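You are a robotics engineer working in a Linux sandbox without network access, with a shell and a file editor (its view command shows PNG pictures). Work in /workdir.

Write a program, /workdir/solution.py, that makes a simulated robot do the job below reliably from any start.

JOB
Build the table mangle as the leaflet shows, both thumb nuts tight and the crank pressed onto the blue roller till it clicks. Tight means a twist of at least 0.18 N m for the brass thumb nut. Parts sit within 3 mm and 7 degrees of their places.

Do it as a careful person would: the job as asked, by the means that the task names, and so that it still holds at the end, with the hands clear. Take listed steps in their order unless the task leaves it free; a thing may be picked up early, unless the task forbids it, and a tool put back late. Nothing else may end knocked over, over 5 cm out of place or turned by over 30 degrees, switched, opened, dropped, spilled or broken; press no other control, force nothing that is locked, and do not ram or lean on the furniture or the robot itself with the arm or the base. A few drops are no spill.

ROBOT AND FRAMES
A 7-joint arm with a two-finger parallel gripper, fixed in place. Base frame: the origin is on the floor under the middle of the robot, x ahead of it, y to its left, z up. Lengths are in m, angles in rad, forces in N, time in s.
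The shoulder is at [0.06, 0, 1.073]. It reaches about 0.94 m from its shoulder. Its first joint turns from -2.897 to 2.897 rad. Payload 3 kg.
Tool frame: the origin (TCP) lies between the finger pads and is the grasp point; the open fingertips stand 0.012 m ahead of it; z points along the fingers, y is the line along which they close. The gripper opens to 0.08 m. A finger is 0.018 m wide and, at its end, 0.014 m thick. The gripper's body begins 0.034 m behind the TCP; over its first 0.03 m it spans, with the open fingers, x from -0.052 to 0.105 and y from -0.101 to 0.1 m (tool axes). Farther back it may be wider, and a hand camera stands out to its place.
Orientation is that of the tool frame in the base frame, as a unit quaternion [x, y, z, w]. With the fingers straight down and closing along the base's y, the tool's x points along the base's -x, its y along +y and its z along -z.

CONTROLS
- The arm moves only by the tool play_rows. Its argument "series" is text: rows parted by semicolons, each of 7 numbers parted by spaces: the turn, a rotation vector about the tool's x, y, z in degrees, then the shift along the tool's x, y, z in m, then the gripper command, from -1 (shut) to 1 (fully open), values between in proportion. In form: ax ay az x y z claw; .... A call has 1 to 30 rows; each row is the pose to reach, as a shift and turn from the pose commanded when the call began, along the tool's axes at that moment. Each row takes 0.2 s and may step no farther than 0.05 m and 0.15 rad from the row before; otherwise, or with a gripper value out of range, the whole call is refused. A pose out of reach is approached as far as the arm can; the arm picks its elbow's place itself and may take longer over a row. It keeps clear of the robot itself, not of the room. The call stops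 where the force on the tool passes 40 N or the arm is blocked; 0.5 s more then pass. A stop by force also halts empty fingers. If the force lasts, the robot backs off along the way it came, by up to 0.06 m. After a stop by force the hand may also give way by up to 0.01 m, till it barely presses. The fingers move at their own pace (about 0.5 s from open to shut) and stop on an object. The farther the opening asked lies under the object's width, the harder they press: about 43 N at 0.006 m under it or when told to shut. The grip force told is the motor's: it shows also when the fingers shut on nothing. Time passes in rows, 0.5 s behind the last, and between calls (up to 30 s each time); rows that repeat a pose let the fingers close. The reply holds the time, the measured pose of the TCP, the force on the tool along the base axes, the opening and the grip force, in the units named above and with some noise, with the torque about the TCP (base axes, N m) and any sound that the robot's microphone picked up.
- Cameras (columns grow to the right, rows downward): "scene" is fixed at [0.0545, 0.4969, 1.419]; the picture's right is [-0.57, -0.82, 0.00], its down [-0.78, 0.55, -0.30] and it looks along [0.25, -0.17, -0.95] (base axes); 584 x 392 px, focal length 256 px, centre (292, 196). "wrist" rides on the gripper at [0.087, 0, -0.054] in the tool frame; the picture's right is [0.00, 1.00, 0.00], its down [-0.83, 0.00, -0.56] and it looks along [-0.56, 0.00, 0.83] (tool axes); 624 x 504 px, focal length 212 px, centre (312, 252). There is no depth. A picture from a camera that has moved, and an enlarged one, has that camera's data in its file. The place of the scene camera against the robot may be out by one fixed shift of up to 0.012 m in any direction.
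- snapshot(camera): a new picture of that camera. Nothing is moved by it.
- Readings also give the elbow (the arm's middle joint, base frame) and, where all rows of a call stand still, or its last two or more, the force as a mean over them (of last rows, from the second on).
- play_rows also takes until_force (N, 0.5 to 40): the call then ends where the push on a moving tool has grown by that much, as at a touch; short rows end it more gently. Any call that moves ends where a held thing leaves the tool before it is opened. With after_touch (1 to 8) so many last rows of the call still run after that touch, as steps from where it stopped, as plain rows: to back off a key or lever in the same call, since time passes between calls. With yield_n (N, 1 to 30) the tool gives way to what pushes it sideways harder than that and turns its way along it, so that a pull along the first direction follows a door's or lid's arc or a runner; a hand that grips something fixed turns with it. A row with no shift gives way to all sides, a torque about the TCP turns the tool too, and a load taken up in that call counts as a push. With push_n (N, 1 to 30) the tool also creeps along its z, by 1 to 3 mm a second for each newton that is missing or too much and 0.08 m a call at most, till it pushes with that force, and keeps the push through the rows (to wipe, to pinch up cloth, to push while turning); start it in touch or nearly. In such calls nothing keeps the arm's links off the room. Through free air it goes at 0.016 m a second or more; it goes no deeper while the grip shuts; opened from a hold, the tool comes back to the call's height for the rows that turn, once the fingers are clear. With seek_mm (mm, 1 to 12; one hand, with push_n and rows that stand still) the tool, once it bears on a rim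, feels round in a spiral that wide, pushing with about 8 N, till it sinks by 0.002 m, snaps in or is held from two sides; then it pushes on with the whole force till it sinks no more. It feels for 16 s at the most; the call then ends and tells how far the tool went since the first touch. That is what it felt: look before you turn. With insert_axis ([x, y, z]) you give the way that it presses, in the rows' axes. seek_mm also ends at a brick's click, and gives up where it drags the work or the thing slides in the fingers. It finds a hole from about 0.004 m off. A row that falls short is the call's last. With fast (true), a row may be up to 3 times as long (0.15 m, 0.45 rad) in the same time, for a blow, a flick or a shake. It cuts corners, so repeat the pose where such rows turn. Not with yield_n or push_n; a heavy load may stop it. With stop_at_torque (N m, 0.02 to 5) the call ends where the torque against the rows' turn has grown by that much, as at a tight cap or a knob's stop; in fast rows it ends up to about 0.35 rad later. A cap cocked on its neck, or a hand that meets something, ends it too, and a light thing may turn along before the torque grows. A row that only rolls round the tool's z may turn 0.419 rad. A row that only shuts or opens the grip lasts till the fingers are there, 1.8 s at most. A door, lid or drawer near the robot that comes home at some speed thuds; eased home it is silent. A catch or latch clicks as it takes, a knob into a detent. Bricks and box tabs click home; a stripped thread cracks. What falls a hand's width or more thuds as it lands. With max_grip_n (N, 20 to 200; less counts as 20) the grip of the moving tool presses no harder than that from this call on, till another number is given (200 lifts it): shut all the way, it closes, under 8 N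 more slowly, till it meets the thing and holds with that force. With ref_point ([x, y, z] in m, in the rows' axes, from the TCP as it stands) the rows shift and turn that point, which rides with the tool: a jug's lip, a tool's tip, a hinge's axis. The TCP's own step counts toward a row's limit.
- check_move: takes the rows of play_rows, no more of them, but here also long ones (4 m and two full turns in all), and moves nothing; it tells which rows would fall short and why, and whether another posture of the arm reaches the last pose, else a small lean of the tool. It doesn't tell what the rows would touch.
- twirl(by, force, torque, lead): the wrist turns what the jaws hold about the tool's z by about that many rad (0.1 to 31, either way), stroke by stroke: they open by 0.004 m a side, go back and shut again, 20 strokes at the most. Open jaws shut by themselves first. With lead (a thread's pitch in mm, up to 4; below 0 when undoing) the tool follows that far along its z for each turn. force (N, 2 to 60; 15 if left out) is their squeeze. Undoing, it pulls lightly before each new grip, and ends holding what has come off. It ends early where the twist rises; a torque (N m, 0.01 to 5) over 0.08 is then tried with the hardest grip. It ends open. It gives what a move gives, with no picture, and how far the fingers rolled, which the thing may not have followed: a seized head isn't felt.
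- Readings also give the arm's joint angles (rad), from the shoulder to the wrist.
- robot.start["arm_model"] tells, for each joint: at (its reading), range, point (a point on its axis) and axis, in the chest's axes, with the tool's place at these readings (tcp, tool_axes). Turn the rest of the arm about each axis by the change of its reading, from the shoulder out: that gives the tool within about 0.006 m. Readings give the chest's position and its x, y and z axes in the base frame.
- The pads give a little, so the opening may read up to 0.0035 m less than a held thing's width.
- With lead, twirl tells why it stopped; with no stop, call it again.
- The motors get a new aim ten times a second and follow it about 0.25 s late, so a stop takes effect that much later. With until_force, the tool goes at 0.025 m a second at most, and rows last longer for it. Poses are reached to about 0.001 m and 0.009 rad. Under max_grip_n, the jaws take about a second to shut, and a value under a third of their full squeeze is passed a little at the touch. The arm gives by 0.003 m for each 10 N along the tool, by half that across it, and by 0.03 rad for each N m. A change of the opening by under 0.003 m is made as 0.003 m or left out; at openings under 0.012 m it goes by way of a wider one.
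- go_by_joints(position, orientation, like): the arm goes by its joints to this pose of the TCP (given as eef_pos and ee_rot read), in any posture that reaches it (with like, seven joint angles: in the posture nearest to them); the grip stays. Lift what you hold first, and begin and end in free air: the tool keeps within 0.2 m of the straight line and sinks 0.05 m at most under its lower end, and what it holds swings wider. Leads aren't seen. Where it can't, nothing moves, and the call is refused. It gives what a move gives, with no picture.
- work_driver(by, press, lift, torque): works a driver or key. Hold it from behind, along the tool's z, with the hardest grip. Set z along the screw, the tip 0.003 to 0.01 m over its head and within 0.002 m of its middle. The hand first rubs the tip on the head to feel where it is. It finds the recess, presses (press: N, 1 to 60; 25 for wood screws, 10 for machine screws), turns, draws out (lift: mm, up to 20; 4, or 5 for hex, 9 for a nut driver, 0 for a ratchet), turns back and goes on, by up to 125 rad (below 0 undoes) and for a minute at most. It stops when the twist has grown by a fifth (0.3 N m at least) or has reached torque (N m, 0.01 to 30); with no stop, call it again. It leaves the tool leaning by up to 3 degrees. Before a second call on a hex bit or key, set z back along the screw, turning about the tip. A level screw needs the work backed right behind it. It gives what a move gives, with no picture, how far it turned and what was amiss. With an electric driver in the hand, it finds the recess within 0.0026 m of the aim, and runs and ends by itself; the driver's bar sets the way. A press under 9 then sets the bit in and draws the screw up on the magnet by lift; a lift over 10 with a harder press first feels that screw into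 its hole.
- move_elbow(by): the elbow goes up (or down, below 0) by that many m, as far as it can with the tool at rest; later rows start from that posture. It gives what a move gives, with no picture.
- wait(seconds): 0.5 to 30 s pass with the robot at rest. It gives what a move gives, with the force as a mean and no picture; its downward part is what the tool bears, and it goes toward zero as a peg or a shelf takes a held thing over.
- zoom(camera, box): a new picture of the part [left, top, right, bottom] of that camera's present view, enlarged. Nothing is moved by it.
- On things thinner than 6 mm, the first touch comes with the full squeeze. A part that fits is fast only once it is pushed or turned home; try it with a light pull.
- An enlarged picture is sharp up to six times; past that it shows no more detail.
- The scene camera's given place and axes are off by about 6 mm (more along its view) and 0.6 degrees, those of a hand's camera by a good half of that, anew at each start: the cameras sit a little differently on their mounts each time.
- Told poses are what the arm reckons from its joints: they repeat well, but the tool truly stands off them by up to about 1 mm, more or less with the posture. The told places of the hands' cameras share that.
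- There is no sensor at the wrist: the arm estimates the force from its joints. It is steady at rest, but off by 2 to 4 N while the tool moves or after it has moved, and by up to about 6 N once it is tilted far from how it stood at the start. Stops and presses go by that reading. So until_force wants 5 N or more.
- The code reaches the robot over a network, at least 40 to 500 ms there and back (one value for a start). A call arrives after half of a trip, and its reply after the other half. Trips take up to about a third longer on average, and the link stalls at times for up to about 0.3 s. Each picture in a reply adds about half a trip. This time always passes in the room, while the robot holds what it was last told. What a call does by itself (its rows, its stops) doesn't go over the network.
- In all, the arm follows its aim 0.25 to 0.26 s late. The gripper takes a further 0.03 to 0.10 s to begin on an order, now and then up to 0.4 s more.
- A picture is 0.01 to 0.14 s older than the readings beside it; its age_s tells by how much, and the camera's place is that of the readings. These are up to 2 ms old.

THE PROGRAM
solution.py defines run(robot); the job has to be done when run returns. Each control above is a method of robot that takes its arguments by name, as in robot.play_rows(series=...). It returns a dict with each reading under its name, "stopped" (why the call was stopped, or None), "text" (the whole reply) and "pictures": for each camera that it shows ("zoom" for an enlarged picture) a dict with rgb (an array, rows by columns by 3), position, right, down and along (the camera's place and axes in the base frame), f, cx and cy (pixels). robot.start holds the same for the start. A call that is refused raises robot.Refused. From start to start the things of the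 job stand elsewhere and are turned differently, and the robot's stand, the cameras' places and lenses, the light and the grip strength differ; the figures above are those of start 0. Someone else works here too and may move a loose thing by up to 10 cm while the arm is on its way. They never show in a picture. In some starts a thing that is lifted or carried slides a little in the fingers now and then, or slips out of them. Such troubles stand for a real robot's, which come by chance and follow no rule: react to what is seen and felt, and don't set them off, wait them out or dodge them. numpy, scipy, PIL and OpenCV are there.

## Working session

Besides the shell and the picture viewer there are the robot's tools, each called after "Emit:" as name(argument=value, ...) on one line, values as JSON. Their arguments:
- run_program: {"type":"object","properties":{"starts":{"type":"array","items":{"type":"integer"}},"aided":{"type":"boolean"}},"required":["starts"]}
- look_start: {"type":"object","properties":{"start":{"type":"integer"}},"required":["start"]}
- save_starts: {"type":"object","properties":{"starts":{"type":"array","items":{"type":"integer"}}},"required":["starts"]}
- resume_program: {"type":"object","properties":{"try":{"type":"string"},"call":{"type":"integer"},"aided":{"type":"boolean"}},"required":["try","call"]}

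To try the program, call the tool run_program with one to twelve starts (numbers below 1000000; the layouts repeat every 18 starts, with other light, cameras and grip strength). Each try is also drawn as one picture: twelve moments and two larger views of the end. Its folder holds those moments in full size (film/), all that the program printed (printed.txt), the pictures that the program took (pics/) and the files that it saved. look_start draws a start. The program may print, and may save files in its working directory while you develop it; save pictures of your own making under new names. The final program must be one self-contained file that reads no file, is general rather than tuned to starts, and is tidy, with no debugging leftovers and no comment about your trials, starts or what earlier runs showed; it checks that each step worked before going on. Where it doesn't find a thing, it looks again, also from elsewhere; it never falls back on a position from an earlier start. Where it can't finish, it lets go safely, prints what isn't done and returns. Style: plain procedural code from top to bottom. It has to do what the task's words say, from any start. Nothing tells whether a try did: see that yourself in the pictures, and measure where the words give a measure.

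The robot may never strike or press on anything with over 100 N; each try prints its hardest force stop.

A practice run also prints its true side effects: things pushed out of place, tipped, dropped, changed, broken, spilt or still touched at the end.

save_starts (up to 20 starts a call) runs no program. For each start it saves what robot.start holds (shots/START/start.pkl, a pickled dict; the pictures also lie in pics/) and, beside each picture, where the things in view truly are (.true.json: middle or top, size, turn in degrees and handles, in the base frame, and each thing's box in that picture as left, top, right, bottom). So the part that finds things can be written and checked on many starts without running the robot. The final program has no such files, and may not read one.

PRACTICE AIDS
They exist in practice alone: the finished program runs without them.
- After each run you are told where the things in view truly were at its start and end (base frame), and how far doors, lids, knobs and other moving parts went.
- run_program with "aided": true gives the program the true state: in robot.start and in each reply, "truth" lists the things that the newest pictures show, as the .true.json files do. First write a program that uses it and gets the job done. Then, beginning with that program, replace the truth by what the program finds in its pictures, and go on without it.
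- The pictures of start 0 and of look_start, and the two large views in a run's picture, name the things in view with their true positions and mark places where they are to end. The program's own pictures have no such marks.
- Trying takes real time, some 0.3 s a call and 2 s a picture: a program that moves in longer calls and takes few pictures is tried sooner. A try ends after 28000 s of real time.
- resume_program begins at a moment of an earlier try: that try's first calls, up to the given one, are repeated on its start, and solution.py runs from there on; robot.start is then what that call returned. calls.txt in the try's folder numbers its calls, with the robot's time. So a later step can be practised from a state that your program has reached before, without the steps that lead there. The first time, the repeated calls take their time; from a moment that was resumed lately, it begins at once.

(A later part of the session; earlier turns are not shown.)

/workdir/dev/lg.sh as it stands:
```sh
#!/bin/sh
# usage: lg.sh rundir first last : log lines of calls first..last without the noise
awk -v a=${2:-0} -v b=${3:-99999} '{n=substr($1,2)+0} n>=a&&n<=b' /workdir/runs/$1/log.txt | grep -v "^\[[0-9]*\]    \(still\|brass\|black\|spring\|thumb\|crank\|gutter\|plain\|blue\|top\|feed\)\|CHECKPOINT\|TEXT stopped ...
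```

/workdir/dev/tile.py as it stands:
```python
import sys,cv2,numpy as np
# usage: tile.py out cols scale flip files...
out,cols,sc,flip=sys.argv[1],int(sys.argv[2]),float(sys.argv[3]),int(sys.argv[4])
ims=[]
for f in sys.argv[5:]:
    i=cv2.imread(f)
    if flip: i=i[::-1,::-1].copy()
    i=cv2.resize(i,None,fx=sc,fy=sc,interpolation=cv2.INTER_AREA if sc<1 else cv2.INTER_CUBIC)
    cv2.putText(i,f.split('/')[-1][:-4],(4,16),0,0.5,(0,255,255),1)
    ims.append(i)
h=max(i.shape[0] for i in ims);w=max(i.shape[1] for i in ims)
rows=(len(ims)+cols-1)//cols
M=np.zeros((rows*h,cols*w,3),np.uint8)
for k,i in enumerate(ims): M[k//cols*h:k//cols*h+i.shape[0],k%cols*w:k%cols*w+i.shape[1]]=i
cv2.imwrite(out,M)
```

```bash
cd /workdir && dev/lg.sh 030_start7 55 700 | grep -v "match\|hover\|gripped\|feel 30.0\|elbow\|seat room" | uniq
```

```text
[58] survey done; missing ['spring']
[62] grip gutter [31  0 18] [0. 1. 0.] tilt 0 69.4
[69] in hand 0.61/0.76 w 55.1 [-0.2 -0.1 -0.3 -0.  -0.1 -0. ] [ 1.7 -0.1 -0.8  0.2 -0.2  0.1]
[70] TROUBLE the hand has no room to put the gutter in as it holds it
[70] put down gutter [ 130.43 -209.17   17.71] tilt 0 lean 0 tested 1
[72] feel 20.0 left 0.1 F [ 0.  -0.1  0.7] None [ 0.5  0.6  0.1  0.1 -0.2  0.1]
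[80] survey, large done; missing ['spring']
[80] spot [-276. -252.    8.] len 26 area 595 ['spring']
[85] survey done; missing []
[89] grip gutter [31  0 18] [0. 1. 0.] tilt 0 69.4
[95] in hand 0.65/0.67 w 55.1 [-0.2 -0.1  0.1 -0.   0.1  0. ] [-1.7 -0.1  0.8  0.1 -0.   0.3]
[98] in hand 0.70/0.75 w 55.1 [-0. -0. -0.  0.  0.  0.] [ 0.3 -0.1 -0.4  0.1  0.2  0.2]
[99] frame here 0.84 [-0.2  0.   0.4 -0.1  0.  -0.1]
[106] feel 136.1 left 14.9 F [ 0.8  3.1 -0.3] STOP [-0.6  0.8 14.9 -0.1 -0.1  0.1]
[107] feel 14.9 left 12.8 F [-0.3 -0.4  0.8] STOP [-0.9  1.5 12.8 -0.1  0.2  0.2]
[108] feel 12.8 left 12.4 F [-0.5 -1.4  1.3] STOP [-1.   1.4 12.4 -0.   0.1  0.2]
[111] feel 17.4 left 11.7 F [-1.   1.6  0.5] STOP [-1.1  1.2 11.7  0.   0.1  0.1]
[112] feel 11.7 left 10.7 F [-2.1  1.9  0.4] STOP [-1.3  1.1 10.7  0.   0.1  0.1]
[115] feel 15.7 left 11.0 F [-0.5  2.4  1.3] STOP [-1.2  1.8 11.   0.3  0.1 -0.1]
[116] feel 11.0 left 9.9 F [-0.8  1.8  1.8] STOP [-1.4  1.6  9.9  0.1  0.1 -0.1]
[119] feel 14.9 left 7.4 F [-0.9  2.6  2.2] STOP [-1.6  1.5  7.4  0.   0.2 -0.1]
[120] feel 7.4 left 3.9 F [-1.8  2.3  8.7] None [-1.3  1.8  3.9  0.2  0.4  0. ]
[120] feel 0.0 left 3.9 F [-1.8  2.3  8.7] None [-1.3  1.8  3.9  0.2  0.4  0. ]
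[123] feel 7.9 left 4.0 F [-2.1  1.2  0.5] STOP [-2.3  0.7  4.   0.  -0.1 -0.1]
[124] feel 4.0 left 3.2 F [-3.2  0.9  5.7] None [-2.5  0.7  3.2  0.2  0.4 -0.1]
[124] WENT IN gutter 4 [ 1. -0. -0.] tool x [-1. -0. -0.]
[130] SITS gutter 0.87 [-2.3  1.   0.5] 0.8 truth [1.8 1.  0.7] T0 frame [ 0.1 -0.1 -0.1]
[130] ===== 1 brass bearing
[134] grip brass bearing [ 0 -3  7] [1. 0. 0.] tilt 10 37
[140] in hand 0.92/0.93 w 22.9 [ 0.5  0.1 -0.1 -0.1 -0.   0. ] [ 0.5  0.1  0.  -0.2 -0.1 -0. ]
[144] in hand 0.90/0.91 w 22.9 [-0.   0.   0.   0.1  0.1 -0. ] [-0.4  0.   0.4  0.2 -1.3 -0.2]
[145] frame here 0.81 [ 0.4  0.7  0.9  0.1  0.2 -0.1]
[150] feel 47.1 left -0.6 F [-4.3 -1.3  1.4] None [-0.2 -0.7 -0.6  0.1 -0.1 -0. ]
[157] SITS brass bearing 0.86 [0.8 0.2 0.5] 0.2 truth [ 0.8  0.4 -0.9] T0 frame [ 0.2  0.5 -0.3]
[157] ===== 2 brass bearing
[161] grip brass bearing [0 3 7] [1. 0. 0.] tilt 15 37
[167] in hand 0.94/0.95 w 22.9 [-0.5 -0.   0.1 -0.  -0.  -0.1] [-0.7 -0.   0.2 -0.  -0.1 -0.1]
[171] in hand 0.90/0.92 w 22.9 [-0.  0.  0.  0.  0. -0.] [-0.7  0.   0.6  0.3 -1.3  0.1]
[172] frame here 0.85 [ 0.1 -0.2  0.5 -0.1 -0.1  0. ]
[177] feel 47.5 left 0.3 F [ 0.1 -0.9  0.9] None [-0.1 -0.1  0.3  0.2 -0.1  0.3]
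[183] SITS brass bearing 0.90 [ 0.1 -0.2  0.2] 0.3 truth [-0.1 -0.4 -0.9] T0 frame [ 0.1  0.5 -0.2]
[183] ===== 3 plain roller
[187] grip plain roller [31  0  0] [0. 1. 0.] tilt -8 52
[194] in hand 0.85/0.87 w 37.4 [-0.1 -0.1  0.1  0.   0.   0.3] [-0.1 -0.1  0.2  0.   0.1  0.3]
[198] in hand 0.83/0.84 w 37.4 [-0. -0.  0. -0.  0. -0.] [ 0.  -0.   0.2  0.   0.1 -0. ]
[199] frame here 0.86 [ 0.2  0.3  0.7 -0.   0.  -0. ]
[206] feel 105.8 left 1.0 F [-3.5 -0.8  4.2] None [-0.4 -0.2  1.   0.1 -0.2 -0.1]
[212] SITS plain roller 0.93 [-0.2 -0.   0.1] 0.2 truth [-0.1 -0.  -0. ] T90 frame [0.  0.1 0. ]
[216] SITS plain roller 0.94 [-0.2  0.1 -0.2] 0.2 truth [-0.1 -0.  -0. ] T90 frame [-0.   0.1  0.1]
[216] ===== 4 blue roller
[220] grip blue roller [0 0 0] [0. 1. 0.] tilt 16 52
[226] in hand 0.85/0.85 w 37.4 [-0.4  0.  -0.2 -0.1  0.   0.5] [-0.4  0.  -0.3 -0.2  0.1  0.5]
[229] in hand 0.90/0.90 w 37.4 [ 0.  0.  0. -0.  0.  0.] [-0.1 -0.   0.4 -0.   0.4  0. ]
[230] frame here 0.87 [-0.1  0.3  0.3 -0.   0.  -0. ]
[237] feel 68.2 left 1.3 F [-1.2 -1.   2.4] None [-0.2  0.1  1.3 -0.   0.1  0.2]
[243] SITS blue roller 0.92 [-0.5  0.1 -0.3] 0.4 truth [-0.8  0.2 -0. ] T90 frame [-0.1 -0.   0.3]
[247] SITS blue roller 0.92 [-0.5  0.1 -0.3] 0.4 truth [-0.8  0.2 -0. ] T90 frame [-0.2  0.1  0.1]
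[247] ===== 5 black bearing
[251] SITS blue roller 0.92 [-0.5  0.1 -0.2] 0.5 truth [-0.8  0.2 -0. ] T90 frame [-0.1  0.1  0.2]
[255] grip black bearing [ 0.  0. 28.] [1. 0. 0.] tilt -10 23
[261] in hand 0.90/0.91 w 7.8 [-0.3 -0.   0.1 -0.1  0.  -1.1] [-0.4 -0.2  0.3  0.5  0.3 -0.7]
[264] in hand 0.93/0.94 w 7.8 [-0.  0. -0.  0.  0.  0.] [-0.6 -0.1  0.2  0.3 -1.   0.3]
[265] frame here 0.85 [ 0.2  0.3  0.2 -0.   0.  -0. ]
[270] feel 50.4 left 1.3 F [-1.7 -2.1  5.4] None [ 0.1 -0.2  1.3 -0.3 -0.1  0.1]
[276] SITS black bearing 0.94 [ 0.6 -0.6 -0.4] 4.9 truth [ 0.8 -0.6 -0. ] T5 frame [ 0.2 -0.   0.6]
[276] ===== 6 black bearing
[280] SITS blue roller 0.89 [-0.5  0.3 -0.6] 0.4 truth [-0.8  0.2 -0. ] T90 frame [0.1 0.  0.6]
[284] grip black bearing [ 0.  0. 28.] [1. 0. 0.] tilt 10 23
[290] in hand 0.92/0.93 w 7.8 [-0.7  0.  -0.1  0.1 -0.  -0.8] [-0.6 -0.1  0.2  0.2  1.3 -0.4]
[293] in hand 0.92/0.92 w 7.8 [-0.  0. -0. -0.  0.  0.] [ 0.3  0.1 -0.1 -0.1  0.5 -0.3]
[294] frame here 0.94 [ 0.1  0.2  0.4 -0.  -0.1  0. ]
[299] feel 50.1 left 0.6 F [-0.9  0.6  6.9] None [ 0.7  0.1  0.6 -0.1  0.   0.1]
[305] SITS black bearing 0.95 [-0.6 -0.6 -0.5] 2.9 truth [-0.1 -0.3 -0. ] T3 frame [0.3 0.6 0.4]
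[305] ===== 7 spring
[309] grip spring [ 0  0 18] [1. 0. 0.] tilt 10 31.6
[316] in hand 0.88/0.88 w 17.4 [ 0.3 -0.2 -0.3  0.1 -0.  -0.3] [-0.4 -0.2 -0.3  0.3 -6.8 -0.1]
[320] in hand 0.84/0.90 w 17.4 [-0.   0.  -0.1  0.   0.  -0. ] [ -4.   -0.1   2.7   0.5 -10.3  -0.1]
[321] frame here 0.86 [ 0.3  0.7  0.9 -0.   0.1 -0. ]
[325] feel 35.6 left 9.6 F [-0.3 -1.2  2.3] STOP [ 0.1  0.7  9.6  0.3 -0.4 -0.1]
[326] feel 9.6 left 9.9 F [-1.6 -0.8  2.6] STOP [ 0.7  1.9  9.9 -0.2  0.1 -0.3]
[330] feel 14.9 left -0.1 F [-0.8 -1.7  1.8] None [-0.2  0.5 -0.1 -0.   0.1 -0.3]
[330] WENT IN spring 1 [ 0. -1.  0.] tool x [0.  1.  0.2]
[336] SITS spring 0.86 [ 0.2  0.4 -0. ] 1.3 truth [-0.2  0.4 -0. ] T0 frame [0.4 0.2 0.6]
[336] ===== 8 spring
[340] grip spring [ 0  0 18] [1. 0. 0.] tilt 10 31.6
[346] in hand 0.00/0.00 w 16.2 [-0. -0.  0.  0. -0. -0.] [-5.4 -0.  -0.6 -0.  -8.  -0. ]
[346] in hand 0.00/0.00 w 16.2 [-0. -0.  0.  0. -0. -0.] [12.3 -0.  -3.7  0.  50.  -0. ]
[346] TROUBLE the spring does not lie in the hand as it should
[349] in hand 0.77/0.90 w 16.2 [ 0.  -0.   0.  -0.1  0.  -0. ] [-3.7 -0.2 -0.1 -0.2 -1.  -0. ]
[350] frame here 0.90 [ 0.3  0.2  0.8 -0.  -0.1  0. ]
[354] feel 35.7 left -0.2 F [ 0.3 -0.3  1.3] None [-0.3 -0.1 -0.2 -0.1 -0.2  0.2]
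[360] SITS spring 0.88 [-0.4  0.2  0. ] 0.5 truth [-0.1  0.7 -0. ] T0 frame [-0.1  0.3  0.7]
[360] ===== 9 top bar
[364] grip top bar [ 0.  0. 22.] [0. 1. 0.] tilt 0 27.8
[371] in hand 0.91/0.91 w 13.9 [-0.2  0.2  0.   0.   0.   0.2] [-0.2  0.2  0.   0.1  0.   0.2]
[375] frame here 0.86 [ 0.   0.5  0.5 -0.   0.  -0. ]
[377] in hand 0.92/0.92 w 13.9 [-0.  -0.   0.   0.  -0.  -0.1] [-0.4 -0.1  0.1  0.3  0.  -0.1]
[381] feel 37.0 left 1.9 F [ 0.2 -0.5  1.9] None [ 0.6 -0.1  1.9 -0.2 -0.1  0.1]
[387] SITS top bar 0.81 [0.6 0.5 1.4] 0.9 truth [0.9 0.  0. ] T0 frame [-0.1 -0.1 -0.2]
[387] ===== 10 thumb nut
[391] grip thumb nut [ 0.  0. 10.] [0.71 0.71 0.  ] tilt 0 39
[397] in hand 0.92/0.94 w 23.5 [-0.1  0.1  0.2  0.   0.1  1.4] [-0.3  0.   0.3  0.1  0.2  0.4]
[400] in hand 0.94/0.94 w 23.5 [-0. -0.  0. -0.  0.  0.] [-0.8 -0.   0.4 -0.1 -0.4  0.5]
[401] frame here 0.88 [ 0.1 -0.1  0.5 -0.  -0.   0.1]
[404] feel 20.5 left 0.4 F [0.1 0.  0.1] STOP [-0.  -0.3  0.4 -0.1  0.1 -0.1]
[405] twirl None 17.802 [-100.41   19.79  160.71]
[406] twirl None 15.708 [-100.42   20.09  159.51]
[407] twirl the twist at the wrist rose to the torque asked for 4.328 [-99.71  19.5  159.21]
[414] twist [-0.03, -0.01, -0.07, -0.04, -0.09, -0.02]
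[424] twist [0.03, -0.04, -0.36, 0.26, 0.39, 0.51, 0.25, 0.26, 0.16]
[424] TWIST 0.36 w 25.2 
[430] SITS thumb nut 0.97 [ 0.   0.3 -0.5] 0.2 truth [ 0.5  0.4 -0. ] T0 frame [-0.3 -0.3  1.5]
[430] ===== 11 thumb nut
[434] grip thumb nut [ 0.  0. 10.] [0.26 0.97 0.  ] tilt 0 39
[440] in hand 0.92/0.93 w 23.5 [ 0.2  0.   0.1  0.1  0.  -1.9] [-0.4 -0.   0.5  0.1 -0.5 -0.5]
[443] in hand 0.90/0.94 w 23.5 [-0.  0. -0.  0.  0. -0.] [-0.7 -0.   0.4  0.1 -0.5 -0.5]
[444] frame here 0.82 [-0.2  0.5  0.4 -0.   0.   0. ]
[447] feel 20.6 left 0.6 F [ 0.6 -0.7  1.2] STOP [ 0.2 -0.5  0.6 -0.2 -0.1  0.1]
[448] twirl None 16.581 [100.26 -19.71 160.01]
[449] twirl None 15.708 [100.06 -19.31 158.61]
[450] twirl the twist at the wrist rose to the torque asked for 5.69 [100.07 -20.21 158.01]
[457] twist [-0.05, -0.02, -0.08, 0.08, -0.06, 0.0]
[467] twist [0.32, 0.24, 0.04, -0.12, -0.06, -0.09, 0.22, 0.4, 0.45]
[467] TWIST 0.15 w 23.8 
[469] twirl the twist at the wrist rose to the torque asked for 2.478 [100.48 -20.5  156.31]
[476] twist [-0.09, -0.18, -0.07, -0.08, 0.06, 0.05]
[486] twist [0.26, 0.33, 0.33, 0.17, 0.13, -0.08, -0.1, -0.14, 0.47]
[486] TWIST 0.09 w 23.5 
[488] twirl the twist at the wrist rose to the torque asked for 5.463 [100.58 -20.4  155.91]
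[495] twist [-0.06, 0.04, 0.03, -0.15, -0.08, -0.11]
[505] twist [-0.14, 0.49, 0.19, 0.27, 0.11, -0.02, -0.19, -0.28, 0.14]
[505] TWIST 0.08 w 23.5 
[511] SITS thumb nut 0.98 [-1.1 -0.5  1.7] 0.2 truth [ 0.2 -0.3  0. ] T0 frame [ 0.9  0.1 -0.2]
[511] ===== 12 crank
[515] grip crank [5 0 0] [0. 1. 0.] tilt 16 36
[520] feel 2.4 left 0.7 F [ 1.9 -1.   0.3] None [-0.1 -0.1  0.7  0.2 -0.1  0. ]
[522] in hand 0.77/0.81 w 20.9 [-1.1 -0.1 -0.3  0.4 -0.  -0.3] [-0.8 -0.  -0.4  0.8 -0.5  0.2]
[525] in hand 0.77/0.80 w 20.9 [-0.  -0.  -0.   0.1  0.   0.1] [-1.4  0.   0.6  0.4 -0.9 -0.3]
[526] frame here 0.00 [ 0. -0.  0.  0.  0.  0.]
[530] feel 29.6 left 0.9 F [-0.6 -4.3 -4. ] None [ 0.9  0.2 -0.4 -0.2 -0.2 -0.2]
[531] press [126.35  -0.18  93.51] [ 4.4   0.17 -3.4 ] 
[532] press [125.84   0.11  93.41] [ 5.13 -1.52 -3.7 ] 
[533]    TEXT heard: snap
[533] press [125.14   0.    92.81] [ 6.24 -2.3  -4.4 ]  snap
[541] SITS crank 0.82 [-0.2  0.4  0.3] 0.7 truth [  0.3 -26.7 -28. ] T90 frame [ 0.4 -0.4  0. ]
[541] ===== 13 feed shelf
[545] grip feed shelf [-65.   0.  29.] [-0.91 -0.42  0.  ] tilt 62 30
[552] in hand 0.97/0.96 w 14.2 [-0.6 -0.6 -1.3  0.6  0.1 -0.3] [-0.5 -0.2 -0.6  0.5  0.9 -0.6]
[557] frame here 0.66 [ 0.3  0.4 -1.1 -0.   0.  -0.2]
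[557] DETOUR [ 0.13  0.47 -0.39  2.47  2.38  1.01  0.32] [  67.26 -104.5    68.89] [ 67.26 -56.5   68.89] 9.199999999924186
[559] DETOUR [ 0.27  0.11 -0.38  2.6   0.09  0.44 -0.06] [  59.17 -175.42  130.01] [ 67.26 -56.5   68.89] 9.199999999924186
[560] TROUBLE no clear way was found
[562] frame here 0.68 [ 0.4  0.5 -1.2 -0.   0.  -0.2]
[562] DETOUR [ 0.11  0.47 -0.36  2.47  2.37  1.    0.31] [  67.26 -104.5    68.89] [ 67.26 -56.5   68.89] 9.199999999924186
[564] DETOUR [ 0.24  0.11 -0.35  2.6   0.09  0.44 -0.06] [  59.17 -175.42  130.01] [ 67.26 -56.5   68.89] 9.199999999924186
[565] TROUBLE no clear way was found
[565] put down feed shelf [  77.33 -236.71   28.9 ] tilt 62 lean 0 tested 1
[567] feel 20.0 left 0.4 F [-1.3 -3.  -1.2] None [ 0.7  0.7  0.4 -0.  -0.1 -0.1]
[574] grip feed shelf [65. -0. 29.] [-0.91  0.42  0.  ] tilt 62 30
[574] DETOUR [ 0.39 -0.02 -0.29  2.74 -0.01  0.42  0.11] [ -35.34 -219.54  137.51] [ -66.51 -284.54   45.77] 4.235036312931324
[575] DETOUR [ 0.38  0.11 -0.28  2.6   0.07  0.44 -0.05] [ -40.36 -175.4   130.01] [ -66.51 -284.54   45.77] 4.235036312931324
[576] TROUBLE no clear way was found
[580] grip feed shelf [65. -0. 29.] [-0.91  0.42  0.  ] tilt 62 30
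[580] DETOUR [ 0.37 -0.09 -0.55  2.82 -0.11  0.4   0.45] [  60.53 -244.01  136.47] [ -66.42 -285.05   46.38] 4.235036312931421
[581] DETOUR [ 0.39  0.12 -0.53  2.6   0.13  0.44 -0.09] [  69.87 -176.77  130.01] [ -66.42 -285.05   46.38] 4.235036312931421
[582] TROUBLE no clear way was found
[586] grip feed shelf [65. -0. 29.] [-0.91  0.42  0.  ] tilt 62 30
[586] DETOUR [ 0.69  0.03 -0.63  2.69  0.04  0.43  0.54] [ -19.41 -199.95  137.  ] [ -66.27 -285.01   46.17] 4.235036312931317
[587] DETOUR [ 0.72  0.13 -0.64  2.6   0.17  0.45 -0.12] [ -21.24 -173.65  130.01] [ -66.27 -285.01   46.17] 4.235036312931317
[588] TROUBLE no clear way was found
[592] grip feed shelf [65. -0. 29.] [-0.91  0.42  0.  ] tilt 62 30
[592] DETOUR [ 0.67 -0.12 -0.88  2.82 -0.23  0.41  0.53] [  60.64 -244.28  136.82] [ -66.46 -285.24   46.36] 4.2350363129314355
[593] DETOUR [ 0.78  0.17 -0.89  2.59  0.3   0.46 -0.21] [  70.05 -176.8   130.01] [ -66.46 -285.24   46.36] 4.2350363129314355
[594] TROUBLE no clear way was found
[599] grip feed shelf [65. -0. 29.] [-0.91  0.42  0.  ] tilt 62 30
[599] DETOUR [ 1.09  0.04 -1.02  2.69  0.08  0.43  0.52] [ -19.46 -200.13  136.95] [ -66.22 -284.85   46.11] 4.235036312931387
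[600] DETOUR [ 0.94  0.16 -0.85  2.59  0.28  0.46 -0.2 ] [ -21.31 -173.66  130.01] [ -66.22 -284.85   46.11] 4.235036312931387
[601] TROUBLE no clear way was found
[605] grip feed shelf [65. -0. 29.] [-0.91  0.42  0.  ] tilt 62 30
[605] DETOUR [ 0.97 -0.19 -1.22  2.8  -0.43  0.44  0.67] [  60.73 -244.19  136.72] [ -66.25 -284.9    45.87] 4.235036312931363
[606] DETOUR [ 1.82 -0.24 -2.05  2.58 -0.48  0.49  0.35] [  70.13 -176.81  130.01] [ -66.25 -284.9    45.87] 4.235036312931363
[607] TROUBLE no clear way was found
[608] END ['a thumb nut did not get tight', 'the feed shelf could not be fitted', 'still to be fitted: feed shelf'] cpu 233 t 1456.6
```

```bash
cd /workdir; R=runs/030_start7; python dev/tile.py dev/t.png 3 0.8 0 $R/s343.jpg $R/s346.jpg $R/s349.jpg $R/s525.jpg $R/s526.jpg $R/s557.jpg; ls $R/s34*.jpg; dev/lg.sh 030_start7 12 58 | grep -i "spring"; dev/lg.sh 030_start13 55 700 | grep -v "match\|hover\|gripped\|feel 30.0\|elbow\|seat room\|in hand" | uniq | awk 'NR<=110'
```

```text
runs/030_start7/s340.jpg
runs/030_start7/s342.jpg
runs/030_start7/s346.jpg
runs/030_start7/s349.jpg
[18] survey, large done; missing ['brass bearing', 'black bearing', 'spring', 'thumb nut', 'crank']
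[18] spot [ 263. -189.    8.] len 96 area 1373 ['black bearing', 'spring', 'crank']
[30] spot [-133. -148.    8.] len 33 area 657 ['black bearing', 'spring']
[34] spot [-378. -234.    8.] len 28 area 526 ['black bearing', 'spring']
[38] match None 0.50 [-378. -234.    8.] None truth spring T0 [-1.1  2.1 -3.7]
[46] spot [-303. -105.    8.] len 31 area 436 ['black bearing', 'spring']
[50] spot [-169.  -61.    8.] len 31 area 154 ['spring']
[54] match spring 0.80 [-170.  -63.   11.] lean 0 truth spring T0 [-0.5  0.  -0.4]
[54] spot [220.  -0.   8.] len 46 area 114 ['spring']
[58] survey done; missing ['spring']
[55] survey done; missing []
[59] grip gutter [31  0 18] [0. 1. 0.] tilt 0 63.4
[70] frame here 0.87 [-0.   0.1  0.3 -0.1  0.1 -0. ]
[77] feel 136.8 left 2.0 F [1.5 1.3 2. ] None [ 0.3  0.6  2.   0.3 -0.2  0.1]
[83] SITS gutter 0.91 [ 0.6 -0.1  0.1] 2.1 truth [ 0.  -0.5  0.7] T0 frame [-0.2 -0.1 -0.5]
[83] ===== 1 brass bearing
[87] grip brass bearing [ 0 -3  7] [1. 0. 0.] tilt 10 37
[98] frame here 0.84 [ 0.2  0.3  0.9  0.   0.1 -0. ]
[103] feel 47.1 left 0.2 F [ 0.8  0.1 -0.5] None [-0.   0.4  0.2 -0.  -0.2  0.1]
[109] SITS brass bearing 0.88 [ 0.3 -0.2  0.5] 1.0 truth [-0.4 -0.4 -0.9] T0 frame [-0.2  0.1 -0.5]
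[109] ===== 2 brass bearing
[113] grip brass bearing [ 0 -3  7] [1. 0. 0.] tilt 10 37
[124] frame here 0.88 [ 0.1 -0.6  0.3 -0.1 -0.1  0. ]
[129] feel 47.7 left 0.7 F [ 4.2  3.5 -0.5] None [ 0.2  0.7  0.7  0.2 -0.   0. ]
[135] SITS brass bearing 0.91 [ 0.1 -0.2  0.2] 1.0 truth [-0.3 -1.3 -0.9] T0 frame [0.2 0.  0.4]
[135] ===== 3 plain roller
[139] grip plain roller [31  0  0] [0. 1. 0.] tilt -8 52
[151] frame here 0.78 [ 0.   0.2  0.5 -0.   0.  -0. ]
[158] feel 106.0 left 1.1 F [ 0.4  0.  -0.3] None [0.1 0.2 1.1 0.1 0.1 0.3]
[164] SITS plain roller 0.90 [-0.   0.  -0.5] 0.2 truth [ 0.  -0.5 -0. ] T90 frame [-0.1 -0.2  0.2]
[168] SITS plain roller 0.92 [ 0.1 -0.3 -0.1] 0.4 truth [ 0.  -0.5 -0. ] T90 frame [-0.1  0.1  0. ]
[168] ===== 4 blue roller
[172] grip blue roller [0 0 0] [0. 1. 0.] tilt 16 52
[182] frame here 0.85 [-0.   0.   0.4 -0.  -0.  -0.1]
[189] feel 68.1 left 1.2 F [0.2 1.5 0.2] None [0.3 0.  1.2 0.  0.  0.1]
[195] SITS blue roller 0.90 [-0.3 -0.5 -0.3] 0.3 truth [-1.1 -1.2 -0. ] T90 frame [-0.3 -0.2  0.1]
[199] SITS blue roller 0.91 [-0.3 -0.6 -0.4] 0.2 truth [-1.1 -1.2 -0. ] T90 frame [-0.3 -0.   0.1]
[199] ===== 5 black bearing
[203] SITS blue roller 0.91 [-0.3 -0.6 -0.4] 0.2 truth [-1.1 -1.2 -0. ] T90 frame [-0.3 -0.1  0.2]
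[207] grip black bearing [ 0.  0. 28.] [1. 0. 0.] tilt -10 23
[217] frame here 0.86 [-0.1  0.1  0.1 -0.   0.   0. ]
[222] feel 50.5 left 1.8 F [1.4 1.5 1.7] None [ 0.   0.1  1.8 -0.   0.1  0. ]
[228] SITS black bearing 0.96 [-0.1  0.2 -0.6] 0.7 truth [-0.4 -0.4 -0. ] T1 frame [0.1 0.1 0.5]
[228] ===== 6 black bearing
[232] SITS blue roller 0.90 [-1.4 -0.2 -0.6] 0.1 truth [-1.8 -0.5 -0. ] T90 frame [0.1 0.2 0.3]
[232] CENTRE blue roller [-1.39 -0.18 -0.64]
[243] SITS blue roller 0.89 [ 0.1 -0.6 -0.7] 0.1 truth [ 0.3 -1.2 -0. ] T90 frame [-0.   0.4  0.3]
[247] grip black bearing [ 0.  0. 28.] [1. 0. 0.] tilt 10 23
[258] frame here 0.91 [-0.   0.2  0.6 -0.  -0.1  0. ]
[263] feel 49.9 left 0.9 F [0.8 0.7 2.4] None [-0.1  0.4  0.9  0.3 -0.2 -0. ]
[269] SITS black bearing 0.90 [-0.6  0.5 -0.6] 4.6 truth [-0.3  0.1  0. ] T5 frame [-0.3  0.1  0.5]
[269] ===== 7 spring
[273] grip spring [ 0  0 18] [-0.71  0.71  0.  ] tilt -10 31.6
[283] frame here 0.84 [-0.2 -0.  -0.2 -0.   0.   0. ]
[287] feel 36.8 left 1.8 F [0.5 0.7 0.9] None [ 0.4 -0.2  1.8  0.1 -0.  -0.1]
[293] SITS spring 0.80 [ 0.1 -0.  -0. ] 1.7 truth [-0.4 -0.4 -0. ] T1 frame [0.2 0.1 0.8]
[293] ===== 8 spring
[297] grip spring [ 0  0 18] [0.71 0.71 0.  ] tilt 10 31.6
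[308] frame here 0.94 [-0.1 -0.1  0.4  0.  -0.1 -0. ]
[312] feel 36.2 left 8.6 F [ 0.9  1.2 -1.3] STOP [-0.6  0.6  8.6  0.3 -0.   0.3]
[313] feel 8.6 left 0.5 F [1.7 1.8 0.4] None [1.  0.6 0.5 0.2 0.  0.3]
[319] SITS spring 0.78 [ 0.4 -0.6 -0. ] 1.7 truth [ 0.4 -2.   0. ] T1 frame [-0.3  0.1  0.4]
[319] ===== 9 top bar
[323] grip top bar [ 0.  0. 22.] [0. 1. 0.] tilt 0 27.8
[325] TROUBLE the top bar is no longer where it was
[325] DETOUR [ 1.23  1.24  0.15  0.81 -0.16  1.1  -1.01] [-265.35   12.9    60.65] [-340.    -94.24  292.11] 30
[332]    large top bar 0.94 [-294.   21.   13.]
[332] survey, large done; missing []
[332] survey done; missing []
[336] grip top bar [ 0.  0. 22.] [0. 1. 0.] tilt 16 27.8
[346] frame here 0.89 [-0.5  0.1  0.2 -0.   0.  -0. ]
[352] feel 37.3 left 1.9 F [1.5 1.3 0.7] None [ 0.  -0.1  1.9  0.1 -0.   0.2]
[358] SITS top bar 0.83 [-0.6 -0.2  1. ] 1.0 truth [-0.7 -1.2  0. ] T0 frame [-0.5 -0.1 -0.5]
[358] ===== 10 thumb nut
[362] grip thumb nut [ 0.  0. 10.] [-0.26  0.97  0.  ] tilt 0 39
[372] frame here 0.87 [-0.2  0.   0.5 -0.   0.   0. ]
[375] feel 20.5 left 0.3 F [ 2.   0.9 -0.6] None [ 0.4  0.1  0.3  0.  -0.1  0. ]
[376] twirl None 17.453 [-100.21   20.29  159.43]
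[377] twirl None 15.533 [-99.57  20.36 157.43]
[378] twirl the twist at the wrist rose to the torque asked for 5.55 [-99.92  20.43 156.33]
[385] twist [-0.09, -0.07, -0.08, -0.12, -0.01, 0.03]
[395] twist [-0.18, 0.21, 0.33, 0.44, 0.37, 0.29, 0.22, 0.17, 0.11]
[395] TWIST 0.31 w 25.1 
[401] SITS thumb nut 0.94 [-0.2  0.1  0.4] 0.1 truth [-0.4 -0.6 -0. ] T0 frame [-0.  -0.4  0.6]
[401] ===== 11 thumb nut
[405] grip thumb nut [ 0.  0. 10.] [-0.71  0.71  0.  ] tilt -10 39
[412] put down thumb nut [-320.15  -30.64   13.56] tilt -10 lean 0 tested 2
[414] feel 20.0 left 0.3 F [-0.2 -0.4 -0.3] None [ 0.5  0.6  0.3 -0.1  0.  -0.4]
[420] grip thumb nut [ 0.  0. 10.] [-0.26  0.97  0.  ] tilt 0 39
[430] frame here 0.84 [-0.3 -0.1  0.4  0.   0.  -0. ]
[433] feel 20.6 left 0.5 F [0.4 3.3 1.9] None [-0.5 -0.   0.5  0.1  0.2  0.1]
[434] twirl None 16.232 [100.02 -20.3  159.45]
[435] twirl None 15.708 [100.37 -20.51 156.85]
[436] twirl the twist at the wrist rose to the torque asked for 5.69 [100.51 -20.66 156.45]
[443] twist [0.01, -0.04, -0.18, -0.13, 0.06, 0.01]
[453] twist [-0.04, 0.08, 0.36, 0.35, 0.27, 0.23, 0.31, 0.19, 0.06]
[453] TWIST 0.29 w 25.1 
[459] SITS thumb nut 0.98 [-0.   0.2  0.9] 0.5 truth [-0.3 -1.1  0. ] T0 frame [ 0.2 -1.2 -0.4]
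[459] ===== 12 crank
[463] grip crank [5 0 0] [0. 1. 0.] tilt 16 36
[476] frame here 0.00 [0. 0. 0. 0. 0. 0.]
[480] feel 29.5 left 0.2 F [ 0.7  0.3 -0.6] None [ 0.2  0.2 -0.4 -0.  -0.  -0.1]
[481] press [126.2    0.32  92.75] [ 0.78  0.35 -1.8 ] 
[482]    TEXT heard: snap
[482] press [125.    -0.03  92.25] [ 1.2  -0.07 -2.7 ]  snap
[490] SITS crank 0.78 [ 0.1  0.1 -0.2] 0.5 truth [ -0.2 -25.3 -28. ] T90 frame [ 0.3 -0.6 -0.1]
[490] ===== 13 feed shelf
[494] grip feed shelf [65. -0. 29.] [-0.91  0.42  0.  ] tilt 62 30
[494] DETOUR [ 1.23  0.75  0.43  1.58 -0.37  0.9   1.26] [-375.57 -189.62  137.12] [-400.9  -283.17   46.02] 4.23503631293131
[505] frame here 0.87 [ 0.2 -0.2  0.4  0.   0.  -0.1]
[505] DETOUR [ 1.03  0.63  0.23  2.13 -2.06  0.97 -0.46] [ -67.6  -105.36   68.07] [-67.6  -57.36  68.07] 9.199999999924337
[507] DETOUR [ 0.66  0.11  0.43  2.6  -0.12  0.44  0.09] [ -15.82 -261.78  130.03] [-67.6  -57.36  68.07] 9.199999999924337
[508] TROUBLE no clear way was found
[511] frame here 0.88 [ 0.4 -0.   0.4  0.   0.1 -0.1]
[511] DETOUR [ 0.98  0.64  0.29  2.13 -2.07  1.   -0.48] [ -67.6  -105.36   68.07] [-67.6  -57.36  68.07] 9.199999999924337
[513] DETOUR [ 0.59  0.12  0.49  2.6  -0.12  0.44  0.08] [ -15.82 -261.78  130.03] [-67.6  -57.36  68.07] 9.199999999924337
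[514] TROUBLE no clear way was found
[514] put down feed shelf [ -25.74 -256.65   28.35] tilt 62 lean 0 tested 1
[517] feel 20.0 left -0.9 F [-3.  -0.3 -4.3] None [ 0.7  0.5 -0.9  0.   0.1  0.2]
[524] grip feed shelf [65. -0. 29.] [-0.91  0.42  0.  ] tilt 62 30[ WARN:0@0.007] global loadsave.cpp:275 findDecoder imread_('runs/030_start7/s343.jpg'): can't open/read file: check file path/integrity
Traceback (most recent call last):
  File "/workdir/dev/tile.py", line 8, in <module>
    i=cv2.resize(i,None,fx=sc,fy=sc,interpolation=cv2.INTER_AREA if sc<1 else cv2.INTER_CUBIC)
cv2.error: OpenCV(4.12.0) /io/opencv/modules/imgproc/src/resize.cpp:4208: error: (-215:Assertion failed) !ssize.empty() in function 'resize'
```

View /workdir/dev/t.png

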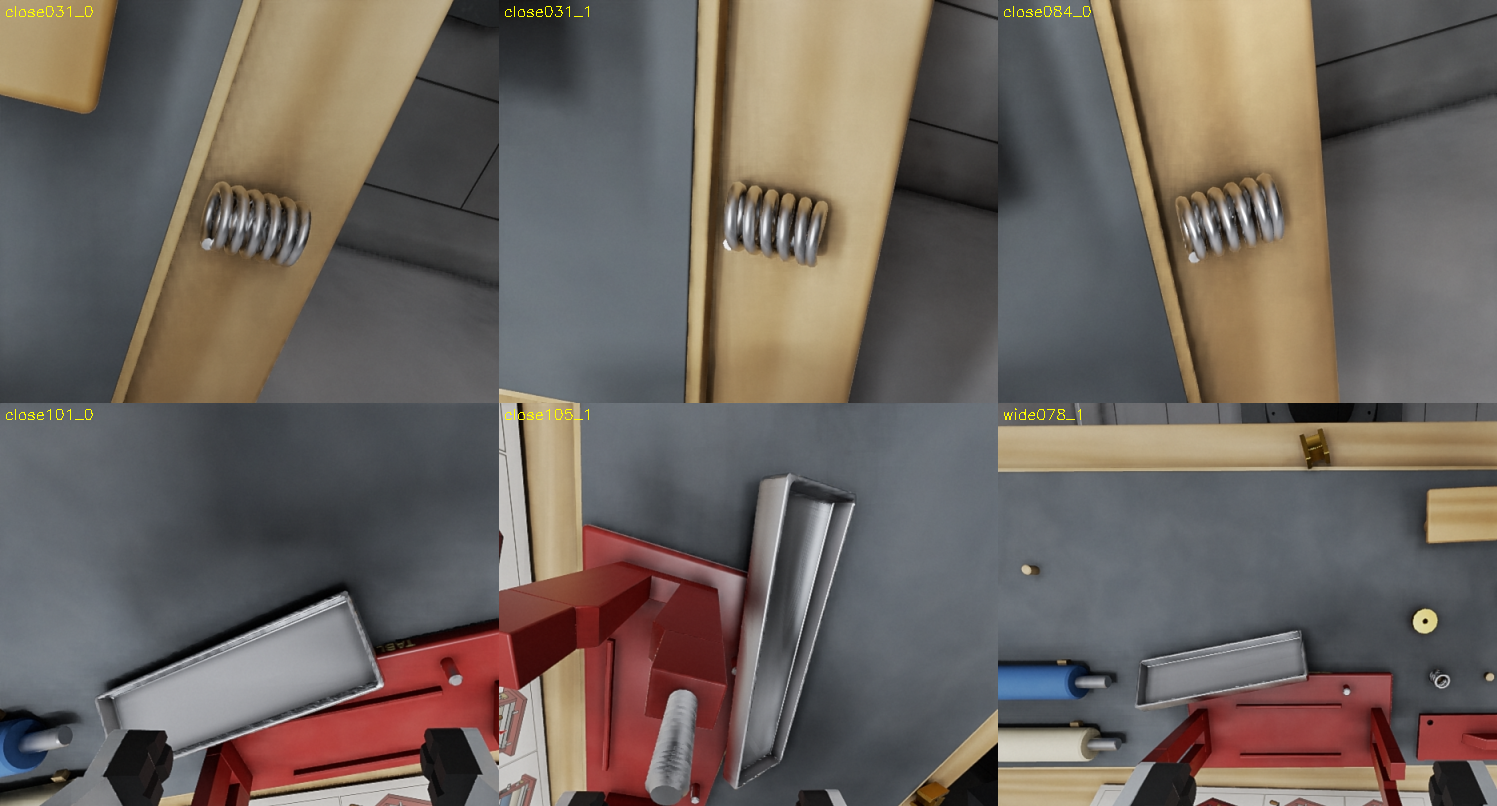

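```bash
cd /workdir; R=runs/030_start7; python dev/tile.py dev/t.png 3 0.8 0 $R/s342.jpg $R/s346.jpg $R/s349.jpg $R/s525.jpg $R/s526.jpg $R/s557.jpg $R/close038_0.png $R/close038_1.png $R/s541.jpg; grep "^\[38\]" $R/log.txt
```

```text
[38]    black bearing u e0.19 c0.85 lean 0 True
[38]    spring u e0.33 c1.00 lean 0 True
[38]    black bearing a e0.35 c1.00 lean 121 False
[38]    spring a e0.40 c1.00 lean 24 False
[38] match None 0.50 [-378. -234.    8.] None truth spring T0 [-1.1  2.1 -3.7]
[38] spot [-101. -259.    8.] len 36 area 514 ['black bearing', 'thumb nut']
```

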